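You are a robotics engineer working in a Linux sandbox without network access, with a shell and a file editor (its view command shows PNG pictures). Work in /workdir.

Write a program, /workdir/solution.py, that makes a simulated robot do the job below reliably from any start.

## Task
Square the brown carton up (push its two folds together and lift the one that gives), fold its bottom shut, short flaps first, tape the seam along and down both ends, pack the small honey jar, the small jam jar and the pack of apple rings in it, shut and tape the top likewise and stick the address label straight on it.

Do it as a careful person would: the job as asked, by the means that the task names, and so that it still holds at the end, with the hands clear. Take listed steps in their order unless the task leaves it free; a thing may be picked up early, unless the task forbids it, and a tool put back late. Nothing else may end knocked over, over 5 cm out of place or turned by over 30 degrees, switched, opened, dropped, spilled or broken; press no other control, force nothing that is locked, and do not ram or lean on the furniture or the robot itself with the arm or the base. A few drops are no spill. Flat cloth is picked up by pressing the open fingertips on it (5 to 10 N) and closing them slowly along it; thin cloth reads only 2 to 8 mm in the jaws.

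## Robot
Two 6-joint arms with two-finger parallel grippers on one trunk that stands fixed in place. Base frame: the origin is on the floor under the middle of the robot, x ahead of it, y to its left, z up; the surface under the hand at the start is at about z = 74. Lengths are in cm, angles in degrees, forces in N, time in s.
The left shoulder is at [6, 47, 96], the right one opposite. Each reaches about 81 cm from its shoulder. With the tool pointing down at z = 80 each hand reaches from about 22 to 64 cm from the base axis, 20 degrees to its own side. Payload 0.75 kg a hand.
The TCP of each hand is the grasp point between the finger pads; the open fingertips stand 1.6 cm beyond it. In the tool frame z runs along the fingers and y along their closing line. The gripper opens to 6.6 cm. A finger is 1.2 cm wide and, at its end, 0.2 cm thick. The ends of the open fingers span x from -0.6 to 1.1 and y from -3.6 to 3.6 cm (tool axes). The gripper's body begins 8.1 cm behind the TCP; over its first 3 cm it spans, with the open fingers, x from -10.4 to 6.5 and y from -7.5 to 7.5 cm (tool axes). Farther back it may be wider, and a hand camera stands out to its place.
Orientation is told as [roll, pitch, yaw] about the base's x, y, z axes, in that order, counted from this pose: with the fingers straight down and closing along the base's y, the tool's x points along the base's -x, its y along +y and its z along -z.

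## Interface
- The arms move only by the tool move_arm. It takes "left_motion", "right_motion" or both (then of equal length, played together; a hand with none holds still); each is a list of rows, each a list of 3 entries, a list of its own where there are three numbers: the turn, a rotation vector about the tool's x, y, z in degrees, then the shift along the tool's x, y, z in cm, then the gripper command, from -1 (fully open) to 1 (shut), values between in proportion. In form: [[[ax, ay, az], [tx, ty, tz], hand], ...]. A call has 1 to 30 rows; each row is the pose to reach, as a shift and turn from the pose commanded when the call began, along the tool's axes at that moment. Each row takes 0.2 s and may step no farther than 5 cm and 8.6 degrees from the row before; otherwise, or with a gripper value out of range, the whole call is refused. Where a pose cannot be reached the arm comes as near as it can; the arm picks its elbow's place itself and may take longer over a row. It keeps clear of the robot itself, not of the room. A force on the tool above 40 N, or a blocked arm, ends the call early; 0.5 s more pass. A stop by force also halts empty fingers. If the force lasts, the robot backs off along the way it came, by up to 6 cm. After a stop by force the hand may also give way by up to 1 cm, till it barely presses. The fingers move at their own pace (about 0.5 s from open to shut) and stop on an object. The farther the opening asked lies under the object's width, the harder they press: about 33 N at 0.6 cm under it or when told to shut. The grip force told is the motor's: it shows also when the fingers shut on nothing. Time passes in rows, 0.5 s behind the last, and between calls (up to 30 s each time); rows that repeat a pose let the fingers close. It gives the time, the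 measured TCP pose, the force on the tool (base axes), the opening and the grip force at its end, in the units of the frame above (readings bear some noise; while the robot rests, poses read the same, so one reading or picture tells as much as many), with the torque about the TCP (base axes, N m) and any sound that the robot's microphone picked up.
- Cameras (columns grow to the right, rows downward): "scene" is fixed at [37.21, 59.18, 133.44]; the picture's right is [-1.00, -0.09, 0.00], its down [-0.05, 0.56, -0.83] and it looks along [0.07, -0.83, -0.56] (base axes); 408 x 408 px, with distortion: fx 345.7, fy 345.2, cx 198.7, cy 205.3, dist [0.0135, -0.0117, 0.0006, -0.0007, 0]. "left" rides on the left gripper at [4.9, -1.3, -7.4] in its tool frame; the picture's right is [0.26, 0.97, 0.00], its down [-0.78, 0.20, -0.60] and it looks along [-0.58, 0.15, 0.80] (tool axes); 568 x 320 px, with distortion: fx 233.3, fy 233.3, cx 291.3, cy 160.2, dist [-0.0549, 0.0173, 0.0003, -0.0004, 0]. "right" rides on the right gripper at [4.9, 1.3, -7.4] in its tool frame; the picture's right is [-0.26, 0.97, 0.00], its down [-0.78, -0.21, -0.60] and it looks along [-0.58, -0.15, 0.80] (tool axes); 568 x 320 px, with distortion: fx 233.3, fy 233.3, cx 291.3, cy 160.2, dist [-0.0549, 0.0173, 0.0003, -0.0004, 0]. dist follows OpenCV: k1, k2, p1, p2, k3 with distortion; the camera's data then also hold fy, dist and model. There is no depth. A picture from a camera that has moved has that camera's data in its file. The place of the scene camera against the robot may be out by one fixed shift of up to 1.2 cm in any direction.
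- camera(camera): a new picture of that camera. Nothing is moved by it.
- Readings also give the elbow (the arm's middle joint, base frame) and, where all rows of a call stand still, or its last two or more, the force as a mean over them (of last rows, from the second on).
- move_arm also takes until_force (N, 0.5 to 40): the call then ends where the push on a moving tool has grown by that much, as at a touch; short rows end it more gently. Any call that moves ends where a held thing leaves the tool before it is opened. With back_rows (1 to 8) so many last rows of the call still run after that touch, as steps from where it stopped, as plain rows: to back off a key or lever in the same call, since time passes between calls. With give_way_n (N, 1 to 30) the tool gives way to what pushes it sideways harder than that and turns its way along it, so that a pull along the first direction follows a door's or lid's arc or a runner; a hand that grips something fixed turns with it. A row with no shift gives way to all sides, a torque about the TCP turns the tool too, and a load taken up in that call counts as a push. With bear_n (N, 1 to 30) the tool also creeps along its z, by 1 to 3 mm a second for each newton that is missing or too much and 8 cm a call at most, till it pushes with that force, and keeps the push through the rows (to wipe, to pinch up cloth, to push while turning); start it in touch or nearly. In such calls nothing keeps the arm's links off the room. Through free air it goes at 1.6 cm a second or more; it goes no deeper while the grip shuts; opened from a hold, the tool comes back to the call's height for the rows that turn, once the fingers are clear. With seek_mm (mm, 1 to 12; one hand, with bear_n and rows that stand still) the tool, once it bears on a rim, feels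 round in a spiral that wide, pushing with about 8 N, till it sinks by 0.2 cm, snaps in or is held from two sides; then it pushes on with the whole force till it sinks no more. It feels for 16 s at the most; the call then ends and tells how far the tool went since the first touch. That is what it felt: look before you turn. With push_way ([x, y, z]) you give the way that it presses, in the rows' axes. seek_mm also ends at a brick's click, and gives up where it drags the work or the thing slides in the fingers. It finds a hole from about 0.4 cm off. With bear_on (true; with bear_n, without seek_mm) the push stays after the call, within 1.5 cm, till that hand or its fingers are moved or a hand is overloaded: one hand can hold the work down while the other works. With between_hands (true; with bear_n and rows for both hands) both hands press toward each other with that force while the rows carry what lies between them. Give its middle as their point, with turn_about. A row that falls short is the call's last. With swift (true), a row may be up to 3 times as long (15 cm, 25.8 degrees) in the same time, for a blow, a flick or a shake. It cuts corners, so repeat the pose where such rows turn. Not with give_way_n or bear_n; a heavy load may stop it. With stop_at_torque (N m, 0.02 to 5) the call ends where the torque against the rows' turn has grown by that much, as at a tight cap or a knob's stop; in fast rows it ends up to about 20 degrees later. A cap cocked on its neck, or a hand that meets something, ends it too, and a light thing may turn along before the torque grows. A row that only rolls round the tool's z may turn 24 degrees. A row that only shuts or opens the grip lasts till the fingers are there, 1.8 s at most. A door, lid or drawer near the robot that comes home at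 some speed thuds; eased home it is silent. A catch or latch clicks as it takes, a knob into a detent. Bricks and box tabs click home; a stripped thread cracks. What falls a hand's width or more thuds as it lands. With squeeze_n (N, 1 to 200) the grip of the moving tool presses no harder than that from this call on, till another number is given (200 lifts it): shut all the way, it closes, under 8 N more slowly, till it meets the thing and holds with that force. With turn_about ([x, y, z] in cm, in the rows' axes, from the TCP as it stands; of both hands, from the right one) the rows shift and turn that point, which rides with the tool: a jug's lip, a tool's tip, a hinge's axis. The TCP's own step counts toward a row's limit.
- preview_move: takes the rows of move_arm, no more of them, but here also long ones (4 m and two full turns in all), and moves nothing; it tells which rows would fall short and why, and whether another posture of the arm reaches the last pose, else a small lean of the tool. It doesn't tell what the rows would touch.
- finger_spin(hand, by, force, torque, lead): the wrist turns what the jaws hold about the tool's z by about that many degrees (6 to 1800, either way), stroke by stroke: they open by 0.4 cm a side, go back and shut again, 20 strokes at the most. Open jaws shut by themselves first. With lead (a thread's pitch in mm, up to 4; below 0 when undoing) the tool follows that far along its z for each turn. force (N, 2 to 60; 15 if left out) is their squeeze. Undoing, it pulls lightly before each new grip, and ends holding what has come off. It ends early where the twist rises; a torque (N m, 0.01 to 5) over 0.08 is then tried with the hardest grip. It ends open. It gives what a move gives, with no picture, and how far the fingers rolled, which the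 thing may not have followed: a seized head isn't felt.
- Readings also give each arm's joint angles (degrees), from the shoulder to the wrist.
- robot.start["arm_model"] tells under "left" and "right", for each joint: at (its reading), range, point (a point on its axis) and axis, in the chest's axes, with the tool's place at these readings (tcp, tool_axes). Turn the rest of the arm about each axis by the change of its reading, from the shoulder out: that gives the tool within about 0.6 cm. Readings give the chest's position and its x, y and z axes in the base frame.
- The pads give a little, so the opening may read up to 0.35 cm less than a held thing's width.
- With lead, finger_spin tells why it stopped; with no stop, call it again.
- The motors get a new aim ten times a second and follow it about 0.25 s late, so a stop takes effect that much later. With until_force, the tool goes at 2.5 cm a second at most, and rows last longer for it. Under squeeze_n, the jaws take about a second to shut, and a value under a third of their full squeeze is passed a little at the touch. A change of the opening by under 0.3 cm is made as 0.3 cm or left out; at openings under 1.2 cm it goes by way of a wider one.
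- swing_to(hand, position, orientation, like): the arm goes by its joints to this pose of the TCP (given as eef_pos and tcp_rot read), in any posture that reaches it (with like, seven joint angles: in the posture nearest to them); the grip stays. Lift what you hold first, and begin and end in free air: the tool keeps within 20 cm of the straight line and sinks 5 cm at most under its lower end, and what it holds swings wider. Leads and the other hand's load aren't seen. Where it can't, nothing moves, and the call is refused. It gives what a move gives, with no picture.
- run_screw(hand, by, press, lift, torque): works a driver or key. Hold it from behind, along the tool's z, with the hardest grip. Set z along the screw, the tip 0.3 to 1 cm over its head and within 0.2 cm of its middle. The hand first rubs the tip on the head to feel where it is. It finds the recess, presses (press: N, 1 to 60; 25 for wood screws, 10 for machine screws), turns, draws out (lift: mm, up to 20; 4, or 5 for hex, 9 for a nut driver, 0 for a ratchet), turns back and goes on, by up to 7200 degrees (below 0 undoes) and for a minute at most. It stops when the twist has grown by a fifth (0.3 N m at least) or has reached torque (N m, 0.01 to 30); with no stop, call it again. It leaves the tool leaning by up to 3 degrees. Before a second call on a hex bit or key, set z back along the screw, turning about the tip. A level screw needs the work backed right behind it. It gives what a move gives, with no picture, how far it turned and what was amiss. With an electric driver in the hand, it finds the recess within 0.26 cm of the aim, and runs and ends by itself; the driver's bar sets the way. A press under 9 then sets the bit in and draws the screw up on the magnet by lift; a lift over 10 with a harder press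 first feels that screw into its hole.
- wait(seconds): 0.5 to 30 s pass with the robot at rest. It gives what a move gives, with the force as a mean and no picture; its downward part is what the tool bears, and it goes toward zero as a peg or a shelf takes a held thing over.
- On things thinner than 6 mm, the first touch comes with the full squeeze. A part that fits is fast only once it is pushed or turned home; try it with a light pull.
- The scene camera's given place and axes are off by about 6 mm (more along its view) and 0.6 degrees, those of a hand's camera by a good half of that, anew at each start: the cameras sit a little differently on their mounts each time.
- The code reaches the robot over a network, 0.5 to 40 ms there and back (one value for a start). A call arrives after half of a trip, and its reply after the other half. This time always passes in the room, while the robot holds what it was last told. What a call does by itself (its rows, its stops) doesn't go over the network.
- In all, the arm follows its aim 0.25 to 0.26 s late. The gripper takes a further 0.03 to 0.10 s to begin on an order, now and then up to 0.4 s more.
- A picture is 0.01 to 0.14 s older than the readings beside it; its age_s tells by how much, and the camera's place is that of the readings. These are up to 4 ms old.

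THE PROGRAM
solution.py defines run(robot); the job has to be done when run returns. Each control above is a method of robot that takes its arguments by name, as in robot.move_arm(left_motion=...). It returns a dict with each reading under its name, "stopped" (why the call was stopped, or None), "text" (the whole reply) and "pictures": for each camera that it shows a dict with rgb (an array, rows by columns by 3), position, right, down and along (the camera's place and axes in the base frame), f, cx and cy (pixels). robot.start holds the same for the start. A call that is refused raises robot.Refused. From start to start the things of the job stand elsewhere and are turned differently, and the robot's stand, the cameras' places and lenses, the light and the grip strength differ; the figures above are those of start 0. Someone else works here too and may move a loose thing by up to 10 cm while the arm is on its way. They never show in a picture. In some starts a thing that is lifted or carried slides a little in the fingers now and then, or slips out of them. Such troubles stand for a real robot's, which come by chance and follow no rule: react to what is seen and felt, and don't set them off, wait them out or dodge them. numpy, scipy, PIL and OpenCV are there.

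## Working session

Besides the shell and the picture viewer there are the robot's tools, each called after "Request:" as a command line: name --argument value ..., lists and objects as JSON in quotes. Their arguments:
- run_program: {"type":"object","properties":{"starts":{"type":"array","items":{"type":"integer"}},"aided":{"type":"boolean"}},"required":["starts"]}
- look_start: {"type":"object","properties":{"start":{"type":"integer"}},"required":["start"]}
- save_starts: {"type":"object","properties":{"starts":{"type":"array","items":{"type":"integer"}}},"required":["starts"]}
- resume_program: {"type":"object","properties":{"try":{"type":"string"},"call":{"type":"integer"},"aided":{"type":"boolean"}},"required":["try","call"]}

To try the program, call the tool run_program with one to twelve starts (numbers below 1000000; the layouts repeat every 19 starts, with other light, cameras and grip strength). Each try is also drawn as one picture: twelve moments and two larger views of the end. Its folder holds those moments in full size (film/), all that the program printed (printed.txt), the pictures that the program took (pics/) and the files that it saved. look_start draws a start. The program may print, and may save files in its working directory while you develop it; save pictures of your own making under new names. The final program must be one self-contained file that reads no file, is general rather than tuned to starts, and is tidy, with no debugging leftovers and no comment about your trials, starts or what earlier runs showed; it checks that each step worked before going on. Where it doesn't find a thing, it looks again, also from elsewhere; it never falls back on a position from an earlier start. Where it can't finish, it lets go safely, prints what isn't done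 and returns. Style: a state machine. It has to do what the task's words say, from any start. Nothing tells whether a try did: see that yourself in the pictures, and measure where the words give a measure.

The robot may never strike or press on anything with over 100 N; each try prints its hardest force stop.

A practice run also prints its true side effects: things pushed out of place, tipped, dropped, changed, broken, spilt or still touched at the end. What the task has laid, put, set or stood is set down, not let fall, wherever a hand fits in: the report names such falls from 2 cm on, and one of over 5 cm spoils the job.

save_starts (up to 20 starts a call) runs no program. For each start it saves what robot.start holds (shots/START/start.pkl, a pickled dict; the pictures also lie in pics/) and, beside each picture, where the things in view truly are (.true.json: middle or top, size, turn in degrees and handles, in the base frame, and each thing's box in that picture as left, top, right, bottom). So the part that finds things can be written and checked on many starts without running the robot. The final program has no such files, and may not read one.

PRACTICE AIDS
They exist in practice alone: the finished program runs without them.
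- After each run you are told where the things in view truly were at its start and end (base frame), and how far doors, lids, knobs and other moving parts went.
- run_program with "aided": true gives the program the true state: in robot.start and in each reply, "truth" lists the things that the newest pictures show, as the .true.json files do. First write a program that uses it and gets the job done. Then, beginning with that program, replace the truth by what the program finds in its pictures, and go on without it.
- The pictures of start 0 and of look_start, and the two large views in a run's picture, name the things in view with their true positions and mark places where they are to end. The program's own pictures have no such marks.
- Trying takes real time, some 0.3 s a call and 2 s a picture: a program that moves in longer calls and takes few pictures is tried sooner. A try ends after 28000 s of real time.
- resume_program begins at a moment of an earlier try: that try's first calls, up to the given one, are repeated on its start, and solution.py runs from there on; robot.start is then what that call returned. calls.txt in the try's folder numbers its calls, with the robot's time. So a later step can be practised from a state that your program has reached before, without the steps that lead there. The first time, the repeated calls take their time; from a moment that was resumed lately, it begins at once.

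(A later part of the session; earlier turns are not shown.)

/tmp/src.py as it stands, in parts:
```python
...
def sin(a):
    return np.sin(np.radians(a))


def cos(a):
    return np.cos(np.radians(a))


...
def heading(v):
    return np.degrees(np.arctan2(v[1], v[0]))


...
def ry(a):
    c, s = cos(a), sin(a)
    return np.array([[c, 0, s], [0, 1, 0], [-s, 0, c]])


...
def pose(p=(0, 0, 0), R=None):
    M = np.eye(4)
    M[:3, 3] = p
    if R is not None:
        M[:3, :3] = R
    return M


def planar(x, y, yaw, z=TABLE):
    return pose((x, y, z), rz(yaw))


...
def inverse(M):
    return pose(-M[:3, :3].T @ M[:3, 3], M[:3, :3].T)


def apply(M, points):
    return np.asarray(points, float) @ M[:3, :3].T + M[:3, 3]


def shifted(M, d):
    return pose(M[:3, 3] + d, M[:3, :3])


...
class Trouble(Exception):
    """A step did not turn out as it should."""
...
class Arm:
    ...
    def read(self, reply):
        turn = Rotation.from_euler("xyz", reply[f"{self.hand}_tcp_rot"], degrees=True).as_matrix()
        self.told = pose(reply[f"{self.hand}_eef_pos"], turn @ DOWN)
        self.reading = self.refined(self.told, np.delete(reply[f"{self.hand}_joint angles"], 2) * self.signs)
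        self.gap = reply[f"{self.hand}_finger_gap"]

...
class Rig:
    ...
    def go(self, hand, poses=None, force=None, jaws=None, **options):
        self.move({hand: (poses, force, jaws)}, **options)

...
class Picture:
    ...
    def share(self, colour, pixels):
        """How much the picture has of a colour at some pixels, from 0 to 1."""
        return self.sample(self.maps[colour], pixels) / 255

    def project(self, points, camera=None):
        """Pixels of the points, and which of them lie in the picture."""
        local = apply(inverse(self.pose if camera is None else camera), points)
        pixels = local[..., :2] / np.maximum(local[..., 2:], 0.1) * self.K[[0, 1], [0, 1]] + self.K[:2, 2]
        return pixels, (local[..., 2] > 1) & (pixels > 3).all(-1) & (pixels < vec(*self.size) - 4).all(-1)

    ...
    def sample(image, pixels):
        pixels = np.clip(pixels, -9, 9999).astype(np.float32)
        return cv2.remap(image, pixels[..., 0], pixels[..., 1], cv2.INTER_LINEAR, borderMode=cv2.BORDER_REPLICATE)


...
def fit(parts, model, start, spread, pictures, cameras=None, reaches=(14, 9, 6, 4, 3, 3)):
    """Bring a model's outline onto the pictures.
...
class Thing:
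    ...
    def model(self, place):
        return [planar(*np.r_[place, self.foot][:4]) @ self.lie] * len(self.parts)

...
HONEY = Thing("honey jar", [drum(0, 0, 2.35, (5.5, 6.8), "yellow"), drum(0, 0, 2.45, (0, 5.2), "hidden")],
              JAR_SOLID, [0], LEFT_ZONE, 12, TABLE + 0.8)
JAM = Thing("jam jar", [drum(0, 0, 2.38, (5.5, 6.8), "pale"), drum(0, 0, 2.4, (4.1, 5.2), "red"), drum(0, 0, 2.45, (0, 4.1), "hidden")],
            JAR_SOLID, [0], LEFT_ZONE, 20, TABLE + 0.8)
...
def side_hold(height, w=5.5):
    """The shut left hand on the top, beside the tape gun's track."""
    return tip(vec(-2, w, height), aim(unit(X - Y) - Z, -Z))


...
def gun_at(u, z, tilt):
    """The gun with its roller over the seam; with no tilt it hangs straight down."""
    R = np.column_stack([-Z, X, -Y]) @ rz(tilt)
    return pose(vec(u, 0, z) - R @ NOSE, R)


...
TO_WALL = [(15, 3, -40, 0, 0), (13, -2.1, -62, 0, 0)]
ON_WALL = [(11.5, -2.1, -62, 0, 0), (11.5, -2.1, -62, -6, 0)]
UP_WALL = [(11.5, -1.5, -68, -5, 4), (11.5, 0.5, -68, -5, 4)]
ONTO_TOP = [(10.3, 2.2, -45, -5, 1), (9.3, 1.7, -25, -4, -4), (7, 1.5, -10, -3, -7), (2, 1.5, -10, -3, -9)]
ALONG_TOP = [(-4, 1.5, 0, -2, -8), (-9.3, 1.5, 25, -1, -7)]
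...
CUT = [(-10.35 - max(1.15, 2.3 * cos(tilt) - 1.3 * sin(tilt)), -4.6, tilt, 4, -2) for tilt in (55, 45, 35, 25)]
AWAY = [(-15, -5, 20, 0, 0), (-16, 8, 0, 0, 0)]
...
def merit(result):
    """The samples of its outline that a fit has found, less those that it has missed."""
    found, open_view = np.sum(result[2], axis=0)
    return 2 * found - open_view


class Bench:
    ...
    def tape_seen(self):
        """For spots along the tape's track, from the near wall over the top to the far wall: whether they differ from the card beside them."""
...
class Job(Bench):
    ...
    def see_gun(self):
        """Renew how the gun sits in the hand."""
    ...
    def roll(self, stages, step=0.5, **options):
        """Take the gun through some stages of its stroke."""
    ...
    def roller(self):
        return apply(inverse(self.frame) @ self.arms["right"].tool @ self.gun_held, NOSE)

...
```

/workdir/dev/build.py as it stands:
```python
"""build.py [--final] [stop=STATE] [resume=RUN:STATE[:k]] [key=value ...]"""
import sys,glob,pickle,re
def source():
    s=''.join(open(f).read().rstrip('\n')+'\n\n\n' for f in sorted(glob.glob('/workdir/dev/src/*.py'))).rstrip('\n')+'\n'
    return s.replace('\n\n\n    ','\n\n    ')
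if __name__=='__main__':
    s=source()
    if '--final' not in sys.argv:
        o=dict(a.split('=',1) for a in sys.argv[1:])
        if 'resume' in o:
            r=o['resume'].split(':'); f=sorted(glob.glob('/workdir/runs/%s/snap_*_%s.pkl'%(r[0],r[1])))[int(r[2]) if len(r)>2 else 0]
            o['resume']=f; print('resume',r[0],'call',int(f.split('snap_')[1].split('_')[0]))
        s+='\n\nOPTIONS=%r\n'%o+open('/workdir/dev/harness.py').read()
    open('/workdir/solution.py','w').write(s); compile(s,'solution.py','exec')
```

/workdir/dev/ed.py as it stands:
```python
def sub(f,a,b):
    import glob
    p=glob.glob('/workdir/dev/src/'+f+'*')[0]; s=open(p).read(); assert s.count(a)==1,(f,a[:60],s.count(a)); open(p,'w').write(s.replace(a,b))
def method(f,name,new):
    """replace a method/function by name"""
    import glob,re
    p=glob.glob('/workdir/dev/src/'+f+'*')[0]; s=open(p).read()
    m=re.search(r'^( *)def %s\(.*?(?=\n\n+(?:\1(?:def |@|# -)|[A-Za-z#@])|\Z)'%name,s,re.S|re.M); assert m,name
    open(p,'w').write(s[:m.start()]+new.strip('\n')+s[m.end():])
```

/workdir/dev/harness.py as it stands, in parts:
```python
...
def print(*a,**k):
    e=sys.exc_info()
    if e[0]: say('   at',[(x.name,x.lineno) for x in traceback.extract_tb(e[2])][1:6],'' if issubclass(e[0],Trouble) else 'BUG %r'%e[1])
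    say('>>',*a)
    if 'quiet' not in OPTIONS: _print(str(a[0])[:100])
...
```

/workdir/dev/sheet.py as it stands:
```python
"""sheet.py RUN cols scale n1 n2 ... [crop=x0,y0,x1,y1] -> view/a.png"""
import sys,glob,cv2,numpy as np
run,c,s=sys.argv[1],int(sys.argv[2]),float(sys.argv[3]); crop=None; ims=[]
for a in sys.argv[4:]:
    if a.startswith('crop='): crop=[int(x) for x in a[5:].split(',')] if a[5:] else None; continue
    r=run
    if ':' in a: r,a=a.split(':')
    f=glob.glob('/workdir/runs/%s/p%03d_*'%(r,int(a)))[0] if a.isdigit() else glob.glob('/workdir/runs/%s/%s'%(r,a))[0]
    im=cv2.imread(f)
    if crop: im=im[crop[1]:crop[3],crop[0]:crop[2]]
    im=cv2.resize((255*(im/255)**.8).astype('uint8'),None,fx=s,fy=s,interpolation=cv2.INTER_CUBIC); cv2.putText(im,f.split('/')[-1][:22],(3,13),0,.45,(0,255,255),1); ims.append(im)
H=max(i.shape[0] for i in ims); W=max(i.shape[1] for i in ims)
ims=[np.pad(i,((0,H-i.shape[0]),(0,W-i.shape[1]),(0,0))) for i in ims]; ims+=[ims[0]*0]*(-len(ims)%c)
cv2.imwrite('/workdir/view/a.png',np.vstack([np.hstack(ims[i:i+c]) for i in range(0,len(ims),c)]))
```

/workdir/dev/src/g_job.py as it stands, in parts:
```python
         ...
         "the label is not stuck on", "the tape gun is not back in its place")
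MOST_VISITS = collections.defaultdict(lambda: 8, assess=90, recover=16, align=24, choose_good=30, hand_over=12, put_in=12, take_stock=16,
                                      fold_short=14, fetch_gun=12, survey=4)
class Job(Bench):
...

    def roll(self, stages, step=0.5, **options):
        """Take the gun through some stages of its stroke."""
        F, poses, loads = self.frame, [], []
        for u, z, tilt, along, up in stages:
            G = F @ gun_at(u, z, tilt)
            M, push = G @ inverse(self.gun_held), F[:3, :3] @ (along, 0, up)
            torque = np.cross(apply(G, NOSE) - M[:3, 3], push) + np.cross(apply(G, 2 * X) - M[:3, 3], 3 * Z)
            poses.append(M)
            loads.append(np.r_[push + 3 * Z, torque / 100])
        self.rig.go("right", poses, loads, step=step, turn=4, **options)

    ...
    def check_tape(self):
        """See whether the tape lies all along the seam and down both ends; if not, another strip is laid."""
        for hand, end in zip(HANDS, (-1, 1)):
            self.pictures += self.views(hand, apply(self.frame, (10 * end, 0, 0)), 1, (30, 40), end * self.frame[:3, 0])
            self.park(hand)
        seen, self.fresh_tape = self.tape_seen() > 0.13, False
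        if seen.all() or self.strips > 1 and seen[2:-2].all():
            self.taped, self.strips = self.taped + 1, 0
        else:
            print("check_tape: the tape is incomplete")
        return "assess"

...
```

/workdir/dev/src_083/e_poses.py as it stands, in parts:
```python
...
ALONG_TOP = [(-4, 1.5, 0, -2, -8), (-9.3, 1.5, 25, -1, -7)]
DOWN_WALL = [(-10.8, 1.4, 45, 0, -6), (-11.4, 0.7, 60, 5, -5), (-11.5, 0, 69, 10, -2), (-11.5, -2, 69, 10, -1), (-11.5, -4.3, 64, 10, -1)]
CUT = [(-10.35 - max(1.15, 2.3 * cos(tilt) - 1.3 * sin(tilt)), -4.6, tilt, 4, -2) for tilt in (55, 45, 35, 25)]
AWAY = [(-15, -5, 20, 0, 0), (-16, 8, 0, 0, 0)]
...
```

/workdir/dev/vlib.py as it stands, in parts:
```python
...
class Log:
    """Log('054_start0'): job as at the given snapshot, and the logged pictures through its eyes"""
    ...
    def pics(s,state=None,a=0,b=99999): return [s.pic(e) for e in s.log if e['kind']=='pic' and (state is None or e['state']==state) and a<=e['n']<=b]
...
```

```bash
cd /workdir; python3 - <<'E'
exec(open('/workdir/dev/ed.py').read())
sub('e','''DOWN_WALL = [(-10.8, 1.4, 45, 0, -6), (-11.4, 0.7, 60, 5, -5), (-11.5, 0, 69, 10, -2), (-11.5, -2, 69, 10, -1), (-11.5, -4.3, 64, 10, -1)]
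''','''OVER_EDGE = [(-10.8, 1.4, 45, 0, -6), (-11.4, 0.4, 60, 5, -5)]
DOWN_WALL = [(-11.5, -0.4, 69, 8, -3), (-11.5, -2, 69, 8, -2), (-11.5, -4.3, 64, 8, -1)]
''')
sub('g','''    def roll(self, stages, step=0.5, **options):
        """Take the gun through some stages of its stroke."""''','''    def roll(self, stages, step=0.5, shift=(0, 0), **options):
        """Take the gun through some stages of its stroke, shifted along u and z."""''')
sub('g','G = F @ gun_at(u, z, tilt)','G = F @ gun_at(u + shift[0], z + shift[1], tilt)')
method('g','tape','''    def climb_far_wall(self):
        """Feel for the far wall, and roll up it until the roller gives way over its edge."""
        self.roll(ON_WALL[:1], 0.4)
        shift = (0, 0)
        for _ in range(2):
            self.roll(ON_WALL[1:], 0.4, shift, hold=3)
            wall = self.roller()[0]
            shift = (np.clip(wall - 11.4, -1, 0.5), 0)
        if self.arms["right"].gap > 2.55:
            raise Trouble("the tape gun has twisted between the fingers")
        self.roll(UP_WALL, 0.5, shift)
        for z in (1.3, 2, 2.7):
            self.roll([(11.3, z, -65, -5, 4)], 0.5, shift)
            if self.roller()[0] < wall - 0.65:
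                break
        self.roll(ONTO_TOP, 0.5, shift)

    def descend_near_wall(self):
        """Roll over the near edge and down the wall. A roller that stays behind on the edge is taken over it again, lower."""
        for lower in (0, 0.7, 1.4):
            self.roll(OVER_EDGE, 0.3, (-lower / 2, -lower))
            inward = np.clip(self.roller()[0] + 11.4, 0, 0.7)
            self.roll(DOWN_WALL[:2], 0.3, (inward, -lower))
            if self.roller()[2] < -1.4 - lower:
                break
        self.roll(DOWN_WALL[2:], 0.3, (inward, 0))

    def tape(self):
        """Run the tape up the far end, along the seam and down the near end, and cut it."""
        F = self.frame
        self.roll(TO_WALL[:1], 1.5)
        self.see_gun()
        self.roll(TO_WALL, 1.5)
        self.rig.heard.clear()
        self.climb_far_wall()
        if "rip" not in self.rig.heard:
            raise Trouble("no tape is heard to unwind")
        self.strips, self.fresh_tape = self.strips + 1, True
        self.rig.go("left", shifted(self.arms["left"].goal, 4 * Z), 0, step=1)
        self.rig.go("left", [F @ side_hold(4), F @ side_hold(1.2)], jaws=0)
        self.rig.go("left", F @ side_hold(0.6), -16 * Z, step=0.5)
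        self.roll(ALONG_TOP)
        self.descend_near_wall()
        self.roll(CUT)
        self.roll(AWAY, 1.5)
        return "return_gun"
''')
sub('g','self.tape_seen() > 0.13','self.tape_seen() > 0.1')
sub('g','self.strips > 1 and seen','self.strips > 2 and seen')
sub('g','defaultdict(lambda: 8, assess=90','defaultdict(lambda: 10, assess=110')
E
sed -n 50,80p dev/harness.py; cat dev/x_drop.py; python3 dev/sheet.py 084_start304 2 1.1 560 564 567 570
```

```text
exec(open('/workdir/dev/report.py').read())
def run(robot):
    snap=pickle.load(open(OPTIONS['resume'],'rb')) if 'resume' in OPTIONS else None
    px=Proxy(robot,snap['n'] if snap else 0); state='survey'
    if snap: px.start=snap['start']; px.seen=snap['seen']
    job=px.job=Job(px); hook_job(job,px); t0=time.time()
    if snap: restore(job,snap); state=OPTIONS.get('goto',snap['state']); px.last=snap['last']
    else: pickle.dump(px.start,open('start.pkl','wb'))
    def dump():
        d=snapshot(job); d['job'].pop('holds'); pickle.dump(dict(d,n=px.n,state=state,start=dict(px.start,pictures={k:dict(v,rgb=None) for k,v in px.start['pictures'].items()}),last={a:b for a,b in px.last.items() if a!='pictures'}),open('snap_%04d_%s.pkl'%(px.n,state),'wb'))
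        pickle.dump(px.log,open('log.pkl','wb'))
    try:
        if 'exp' in OPTIONS:
            exec(open('/workdir/'+OPTIONS['exp']).read(),globals()); px.state='exp'; state=experiment(job,px) or 'done'
        while state not in('done',OPTIONS.get('stop')):
            if time.time()-t0>60*float(OPTIONS.get('minutes',75)): print('OUT OF TIME'); break
            dump(); px.state=state; new=job.step(state)
            try: report(job,px,state,new,time.time()-t0)
            except Exception: traceback.print_exc(file=_full)
            state=new
    except Exception as e: print('CRASH',px.n,state,repr(e)[:90])
    finally: dump()
def experiment(job,px):
    s=job; rng=np.random.default_rng(int(px.start['left_eef_pos'][0]*100)); t0=time.time()
    def step(st):
        px.state=st; new=s.step(st); report(job,px,st,new,time.time()-t0); pickle.dump(px.log,open('log.pkl','wb')); return new
    def gun():
        t=px.seen['red tape gun']; return '%s yaw %.0f tilt %.0f'%(f1(apply(job.dev_T,t['centre'])),t['yaw'],t.get('tilt',0))
    ff=type(s).find_fallen
    def g(self,*a):
        k=ff(self,*a); say('   found',FALLEN_GUNS.index(k),f1(s.places[GUN.name]),'true',gun(),'home',f1(s.gun_home[:3])); return k
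    type(s).find_fallen=g
    step('survey'); step('take_stock')
    for k in range(3):
        px.state='drop'; F=planar(39,-17,-50,RIM_ON_FLAPS if rng.random()<.5 else RIM_ON_BOTTOM)
        M=s.grip_gun(); ahead=M[:3,0]; top=shifted(M,25*Z+6*ahead); mode=rng.integers(4)
        s.rig.go("right",[shifted(M,13*Z+4*ahead),top],3*Z,step=1)
        if mode:
            s.rig.go("right",about(top[:3,3],np.cross(Z,ahead),-25)@top); s.rig.go("right",hold=6,squeeze_n=200)
            way=s.arms['right'].glide_way(s.arms['right'].goal,F@gun_at(17,8,0)@inverse(gun_in_hand(HANGING)))
            s.rig.glide('right',way[max(1,int(len(way)*mode/3)-1)])
        say('DROP',mode,f0(s.arms['right'].tool[:3,3]))
        s.rig.go('right',jaws=OPEN,hold=4,squeeze_n=200); s.rig.go('right',jaws=0,hold=4)
        state='recover'; s.visits.clear()
        for i in range(14):
            state=step(state)
            if state not in('recover','assess','fetch_gun','topple_gun','return_gun','take_stock') or state=='assess' and not s.gun_fallen: break
        say('RESULT',k,'OK' if not s.gun_fallen else 'FAIL',gun()); _print(k,'OK' if not s.gun_fallen else 'FAIL')
        if s.gun_fallen or time.time()-t0>1700: break
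```

View /workdir/view/a.png

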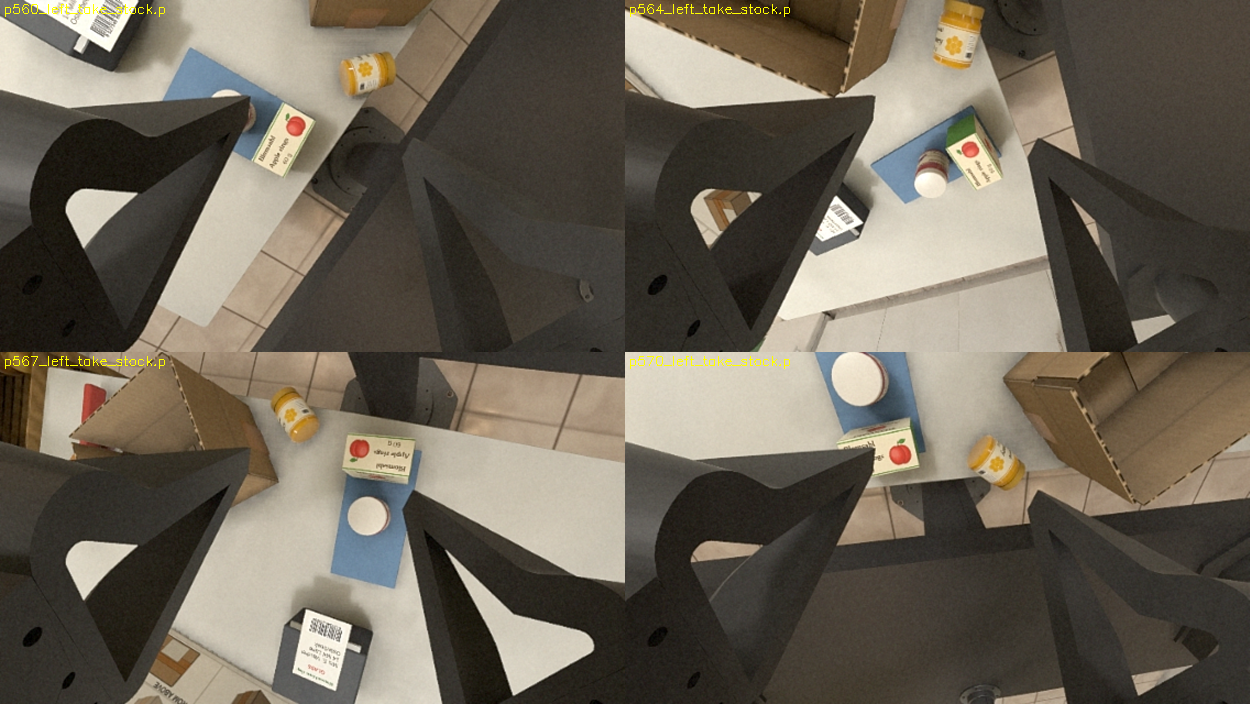

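```bash
cd /workdir; cat dev/vlib.py; sed -n 1,49p dev/harness.py | cut -c1-260; sed -n '/def take(/,$p' dev/src/c_vision.py
```

```text
import sys,glob,pickle,json,os,time,warnings; warnings.simplefilter('ignore')
sys.path.insert(0,'/workdir/dev')
import build as _b; _s=_b.source(); open('/tmp/src.py','w').write(_s); exec(compile(_s,'/tmp/src.py','exec'))
np.set_printoptions(precision=2,suppress=True,linewidth=170)
import lib as L
def loadlog(r): return pickle.load(open(glob.glob('/workdir/runs/%s*/log.pkl'%r)[0],'rb'))
def alltruth(log):
    d={}
    for e in log:
        for t in e['reply'].get('truth',[]): d[t['name']]=t
    return d
class TB:
    def __init__(s,tr): s.truth=list(tr.values()) if isinstance(tr,dict) else tr
def draw(p,parts,places,s=2,reach=3):
    im=cv2.resize(np.clip(255*(p.rgb[...,::-1]/255)**.8,0,255).astype('uint8'),None,fx=s,fy=s,interpolation=cv2.INTER_CUBIC)
    e=find_edges(p,parts,places,reach)
    for t,n,o,c,v in zip(e['target'],e['normals'],e['offset'],e['clarity'],e['open_view']):
        q=(t-n*o+.5)*s-.5; cv2.circle(im,(int(round(q[0])),int(round(q[1]))),1,(0,255,0) if c>.3 and abs(o)<2 else (0,0,255) if v else (255,128,0),-1)
    return im
def sheet(ims,c,name='a'):
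    H=max(i.shape[0] for i in ims); W=max(i.shape[1] for i in ims)
    ims=[np.pad(i,((0,H-i.shape[0]),(0,W-i.shape[1]),(0,0))) for i in ims]; ims+=[ims[0]*0]*(-len(ims)%c)
    cv2.imwrite('/workdir/view/%s.png'%name,np.vstack([np.hstack(ims[i:i+c]) for i in range(0,len(ims),c)]))
PAL=dict(dark=(60,60,60),card=(40,90,150),orange=(0,140,255),red=(0,0,255),yellow=(0,255,255),green=(0,200,0),blue=(255,80,0),cream=(170,255,200),pale=(255,255,255),slate=(110,110,110))
def classes(p):
    im=np.full(p.rgb.shape,(128,0,128),float)
    for n in('pale','slate','dark','card','cream','orange','red','yellow','green','blue'):
        a=p.maps[n][...,None]; im=im*(1-a)+a*np.array(PAL[n])
    return im.astype('uint8')
class Replay:
    """feeds logged pictures (old Bot logs) through Eyes"""
    def __init__(s,st):
        s.start=pickle.load(open('/workdir/shots/%d/start.pkl'%st,'rb')); s.arms={h:Arm(h,s.start) for h in HANDS}; s.robot=s; s.eyes=Eyes(s)
    def camera(s,camera): return s.e['reply']
    def wait(s,t): pass
    def pic(s,e):
        s.e=e
        for a in s.arms.values(): a.read(e['last'])
        return s.eyes.take(e['cam'])
TRUE={'tape gun':'red tape gun','honey jar':'small honey jar','jam jar':'small jam jar','pack of apple rings':'pack of apple rings','board':'farm goods board','label feeder':'address label'}
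def true_place(th,tr):
    t=tr.get(TRUE[th.name])
    return None if t is None else vec(*t['centre'][:2],t['yaw'],74 if th is FEEDER else t['foot_top_z'][0])
def load053(st):
    log=loadlog('053_start%d'%st); tr=alltruth(log); B,th=L.box_truth(TB(tr)); true=vec(B[0,3],B[1,3],heading(B[:3,0]))
    R=Replay(st); P=[R.pic(e) for i,e in enumerate(log) if e['kind']=='pic' and (e.get('tag')=='all' or log[i-1]['kind']=='wait')]
    y,sup=R.eyes.calibrate(CARTON,lying_carton,true,P)
    return R,P,tr,y,true
def snaps(run,state): return [pickle.load(open(f,'rb')) for f in sorted(glob.glob('/workdir/runs/%s*/snap_*_%s.pkl'%(run,state)))]
class Log:
    """Log('054_start0'): job as at the given snapshot, and the logged pictures through its eyes"""
    Refused=KeyError
    def __init__(s,run,state='*',k=-1):
        s.log=loadlog(run+'/' if False else run) if '/' in run else pickle.load(open('/workdir/runs/%s/log.pkl'%run,'rb'))
        f=sorted(glob.glob('/workdir/runs/%s/snap_*_%s.pkl'%(run,state)))[k]; s.snap=snap=pickle.load(open(f,'rb')); s.start=snap['start']
        s.dir='/workdir/runs/%s/'%run; s.job=job=Job(s); restore(job,snap); job.rig.wait=lambda t:None
        s.tr=snap['seen']
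    def camera(s,camera):
        r=s.e['reply']
        return dict(r,pictures={camera:dict(r['pictures'][camera],rgb=cv2.imread(s.dir+s.e['file'])[...,::-1])}) if 'file' in s.e else r
    def pic(s,e):
        if not isinstance(e,dict): e=[x for x in s.log if x['n']==e][0]
        s.e=e
        for a in s.job.arms.values(): a.read(e['last'])
        p=s.job.eyes.take(e['cam']); p.n=e['n']; p.truth=e['reply'].get('truth'); p.who=e['who']; return p
    def pics(s,state=None,a=0,b=99999): return [s.pic(e) for e in s.log if e['kind']=='pic' and (state is None or e['state']==state) and a<=e['n']<=b]
exec(open('/workdir/dev/report.py').read())
import pickle,sys,time,copy,traceback,warnings; warnings.simplefilter('ignore')
sys.path.insert(0,'/workdir/dev')
import lib as L
cv2.setNumThreads(1)
_print=print; _full=open('full.txt','w')
def say(*a): _print(*a,file=_full,flush=True)
def print(*a,**k):
    e=sys.exc_info()
    if e[0]: say('   at',[(x.name,x.lineno) for x in traceback.extract_tb(e[2])][1:6],'' if issubclass(e[0],Trouble) else 'BUG %r'%e[1])
    say('>>',*a)
    if 'quiet' not in OPTIONS: _print(str(a[0])[:100])
np.set_printoptions(precision=1,suppress=True,linewidth=170)
class Proxy:
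    def __init__(s,robot,n=0):
        s.r=robot; s.start=robot.start; s.Refused=robot.Refused; s.n=n; s.log=[]; s.truth=robot.start.get('truth',[]); s.seen={}; s.fresh={}; s.last=robot.start; s.state=''; s.heard=''
    def __getattr__(s,name):
        def f(**k):
            s.n+=1
            try: r=getattr(s.r,name)(**k)
            except s.Refused as e: say('  !!',s.n,name,'refused',str(e)[:150]); raise
            if 'clock' in r: s.last=r
            if 'truth' in r:
                s.truth=r['truth']
                if name=='camera':
                    for t in s.truth:
                        o=s.seen.get(t['name'])
                        if o and 'centre' in t and not t['name'].endswith(('flap','wall','apple','top')) and np.linalg.norm(np.subtract(o['centre'],t['centre']))>1.5: say('     moved',s.n,t['name'],f0(o['centre']),f0(t['centre']),t.get('yaw'),t.get('tilt',''))
                    s.seen.update({t['name']:t for t in s.truth}); s.fresh.update({t['name']:t for t in s.truth})
            if name in('move_arm','swing_to'): s.fresh={}
            fr=sys._getframe(1); who=[]
            while fr:
                if isinstance(fr.f_locals.get('self'),Job) and fr.f_code.co_name not in('step','g'): who.append('%s:%d'%(fr.f_code.co_name,fr.f_lineno))
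                fr=fr.f_back
            e=dict(kind='pic' if name=='camera' else name,n=s.n,t=time.time(),reply={a:b for a,b in r.items() if a not in('text','pictures')},last={a:b for a,b in s.last.items() if a not in('text','pictures','truth')},who=who,state=s.state,cam=k.get('camera'))
            if name!='camera': e['reply'].pop('truth',0)
            else:
                d=r['pictures'][k['camera']]; e['file']='p%03d_%s_%s.png'%(s.n,k['camera'],s.state); cv2.imwrite(e['file'],d['rgb'][...,::-1]); e['reply']['pictures']={k['camera']:{a:b for a,b in d.items() if a!='rgb'}}
            e['goal']={h:a.goal for h,a in s.job.arms.items()}; e['load']={h:a.load for h,a in s.job.arms.items()}
            if len(s.log): s.log[-1].update(goal=e['goal'],load=e['load'],tool={h:a.tool for h,a in s.job.arms.items()})
            s.log.append(e)
            x=[l for l in r.get('text','').split('\n') if l.startswith(('stopped','heard')) or 'out of reach' in l]
            s.heard+=''.join(w.strip()[0] for l in x if l.startswith('heard') for w in l[6:].split(',') if w.strip() in('rip','snap'))+('.' if s.state=='tape' and name=='move_arm' else '')
            x=[l for l in x if not re.fullmatch(r'heard: (rip|snap|, )*',l)]
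            if x: say('  !!',s.n,who[-1] if who else '',re.sub(r' \(the readings.*|the force on the tool passed its limit|stopped in ','',' | '.join(x))[:130])
            return r
        return f
def snapshot(job):
    return dict(job={k:v for k,v in vars(job).items() if k not in('rig','arms','eyes','pictures','visits','good')},visits=dict(job.visits),good=job.good and job.good.name,holds={h:tuple(v) for h,v in job.holds.items()},
        arms={h:vars(a) for h,a in job.arms.items()},eyes={k:v for k,v in vars(job.eyes).items() if k not in('rig','arms')},seen=job.rig.robot.seen)
    def take(self, eye):
        if eye in self.arms:
            self.rig.wait(0.5)
        picture = Picture(eye, self.rig.robot.camera(camera=eye)["pictures"][eye], self.white.get(eye))
        self.white.setdefault(eye, picture.white)
        if eye in self.arms:
            picture.reading = self.arms[eye].refined(picture.told @ inverse(self.mount[eye]), self.arms[eye].reading)
            picture.mount = inverse(self.arms[eye].as_told(picture.reading)) @ picture.told
        picture.pose = self.camera(picture, self.errors)
        return picture

    def camera(self, picture, errors):
        if picture.eye == "scene":
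            return picture.told @ twist(errors[6])
        arm = self.arms[picture.eye]
        joints, base, mount = errors[3 * HANDS.index(picture.eye):][:3]
        return arm.chain(picture.reading + joints, pose(arm.shoulder) @ twist(base))[0] @ picture.mount @ twist(mount)

    def calibrate(self, parts, model, place, pictures):
        """Find the errors from pictures of one thing. Returns its place and the pictures' support."""
        x, _, support = fit(parts, lambda x: model(x[:3]), np.r_[place, 0 * self.SPREAD.ravel()], np.r_[3, 3, 5, self.SPREAD.ravel()],
                            pictures, lambda x: [self.camera(picture, x[3:].reshape(-1, 6)) for picture in pictures],
                            (30, 24, 18, 12, 8, 5, 4, 3, 3))
        self.errors = x[3:].reshape(-1, 6)
        for i, arm in enumerate(self.arms.values()):
            arm.offset, arm.base = self.errors[3 * i], pose(arm.shoulder) @ twist(self.errors[3 * i + 1])
            arm.goal = arm.tool
        return x[:3], support

    def viewpoint(self, hand, target, offset, roll):
        """The tool pose whose camera sees the target above the fingertips, from the target plus the offset."""
        camera = pose(target + offset, aim(-offset, rz(roll) @ X) @ rx(-18))
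        return camera @ inverse(self.mount[hand])
```

```bash
cd /workdir; cat > /tmp/bands.py <<'E'
exec(open('/workdir/dev/vlib.py').read())
g=Log('084_start304','take_stock',-1); P=g.pics('take_stock',556,700); T=g.job.dev_T
print([t for p in P[:3] for t in p.truth if 'honey' in t['name']][:1])
def bands(P,M,name):
    print(name)
    for z in np.arange(0.1,6.9,0.3):
        acc=[]
        for p in P:
            if p.eye=='scene': continue
            c=apply(inverse(M),p.pose[:3,3]); a=heading(c)
            if abs(c[2]-3)>1.6*np.hypot(*c[:2]): continue
            pts=np.array([[2.42*cos(a+d),2.42*sin(a+d),z] for d in range(-50,51,10)])
            px,seen=p.project(apply(M,pts))
            if not seen.all() or p.share('dark',px[None]).mean()>.3: continue
            l=np.log(p.sample(p.rgb,px[None])[0]/p.white+.02)
            acc.append([p.share(k,px[None]).mean() for k in('yellow','orange','card','red','pale','cream')]+[np.median(l[:,0]-l[:,1]),np.median(l[:,1]-l[:,2]),np.exp(np.median(l.max(1)))])
        print('%.1f'%z,len(acc),np.median(acc,0))
t=[t for p in P for t in p.truth if 'honey' in t['name']][0]
c=apply(T,t['centre']); print(c)
lie=pose((-3.4,0,2.45),ry(90))
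best=max((fit(HONEY.parts,lambda x:[planar(*x)@lie]*2,np.r_[c[:2],y],(.3,.3,15),P) for y in range(-180,180,30)),key=merit); print(best[0],merit(best))
bands(P,planar(*best[0])@lie,'honey  yellow orange card red pale cream | red yellow level')
bands(P,JAM.model(g.job.places[JAM.name])[0],'jam')
E
python3 /tmp/bands.py
```

```text
[{'name': 'small honey jar', 'centre': [27.6, -3.6, 76.5], 'size': [5.0, 5.0, 6.8], 'yaw': -41.0, 'tilt': 91, 'foot_top_z': [73.2, 79.8]}]
[27.83 -3.39 76.5 ]
[  27.89   -3.26 -127.54] 1005
honey  yellow orange card red pale cream | red yellow level
0.1 33 [0.77 0.83 0.92 0.   0.   0.   0.29 0.77 0.91]
0.4 33 [0.95 0.74 0.74 0.   0.   0.   0.34 1.21 0.92]
0.7 33 [0.91 0.83 0.86 0.   0.   0.   0.32 1.05 0.9 ]
1.0 33 [0.17 0.48 0.99 0.   0.   0.   0.19 0.45 0.96]
1.3 33 [0.   0.   0.41 0.   0.47 0.12 0.1  0.2  1.01]
1.6 33 [0.03 0.06 0.26 0.   0.68 0.27 0.07 0.15 1.01]
1.9 33 [0.24 0.23 0.39 0.   0.48 0.15 0.08 0.18 0.99]
2.2 33 [0.37 0.24 0.35 0.   0.48 0.12 0.1  0.23 0.98]
2.5 33 [0.37 0.23 0.34 0.   0.46 0.11 0.1  0.24 0.99]
2.8 33 [0.38 0.24 0.36 0.   0.45 0.12 0.1  0.27 0.98]
3.1 33 [0.35 0.28 0.41 0.   0.47 0.13 0.1  0.24 0.98]
3.4 33 [0.11 0.15 0.36 0.   0.59 0.19 0.08 0.17 0.98]
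3.7 33 [0.   0.   0.12 0.   0.83 0.33 0.06 0.14 1.  ]
4.0 33 [0.   0.   0.08 0.   0.84 0.42 0.08 0.15 1.  ]
4.3 33 [0.   0.05 0.79 0.   0.11 0.02 0.14 0.29 0.97]
4.6 33 [0.59 0.88 0.99 0.   0.   0.   0.26 0.69 0.9 ]
4.9 33 [0.96 0.79 0.79 0.   0.   0.   0.35 1.24 0.84]
5.2 33 [0.98 0.72 0.72 0.   0.   0.   0.38 1.42 0.78]
5.5 33 [0.99 0.64 0.64 0.   0.   0.   0.37 1.51 0.69]
5.8 33 [1.   0.76 0.76 0.   0.   0.   0.33 1.19 0.67]
6.1 33 [0.99 0.85 0.85 0.   0.   0.   0.28 0.97 0.71]
6.4 32 [0.96 0.88 0.92 0.   0.   0.   0.26 0.84 0.71]
6.7 32 [0.42 0.75 0.98 0.   0.   0.   0.22 0.55 0.67]
jam
0.1 0 nan
0.4 0 nan
0.7 0 nan
1.0 0 nan
1.3 0 nan
1.6 0 nan
1.9 1 [0.   0.   0.11 0.   0.45 0.03 0.1  0.16 0.5 ]
2.2 1 [0.   0.   0.18 0.   0.46 0.03 0.11 0.17 0.51]
2.5 1 [0.   0.   0.23 0.   0.47 0.03 0.1  0.18 0.52]
2.8 1 [0.   0.   0.19 0.   0.54 0.06 0.1  0.18 0.54]
3.1 1 [0.   0.   0.19 0.   0.57 0.09 0.09 0.16 0.56]
3.4 1 [0.   0.   0.26 0.   0.53 0.04 0.11 0.17 0.54]
3.7 1 [0.   0.   0.34 0.   0.44 0.01 0.13 0.17 0.52]
4.0 1 [0.   0.   0.36 0.   0.35 0.   0.17 0.13 0.53]
4.3 1 [0.   0.   0.3  0.06 0.13 0.   0.26 0.09 0.49]
4.6 1 [0.   0.01 0.14 0.41 0.01 0.   0.39 0.06 0.43]
4.9 1 [0.   0.   0.01 0.8  0.   0.   0.53 0.02 0.41]
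5.2 1 [0.   0.   0.   0.91 0.   0.   0.65 0.01 0.42]
5.5 1 [0.   0.   0.   0.88 0.   0.   0.61 0.04 0.43]
5.8 1 [0.   0.01 0.05 0.55 0.02 0.   0.44 0.07 0.47]
6.1 1 [0.   0.   0.09 0.04 0.32 0.   0.23 0.07 0.57]
6.4 1 [0.   0.   0.06 0.   0.85 0.   0.12 0.08 0.64]
6.7 1 [0.   0.   0.01 0.   0.98 0.01 0.08 0.07 0.67]
```

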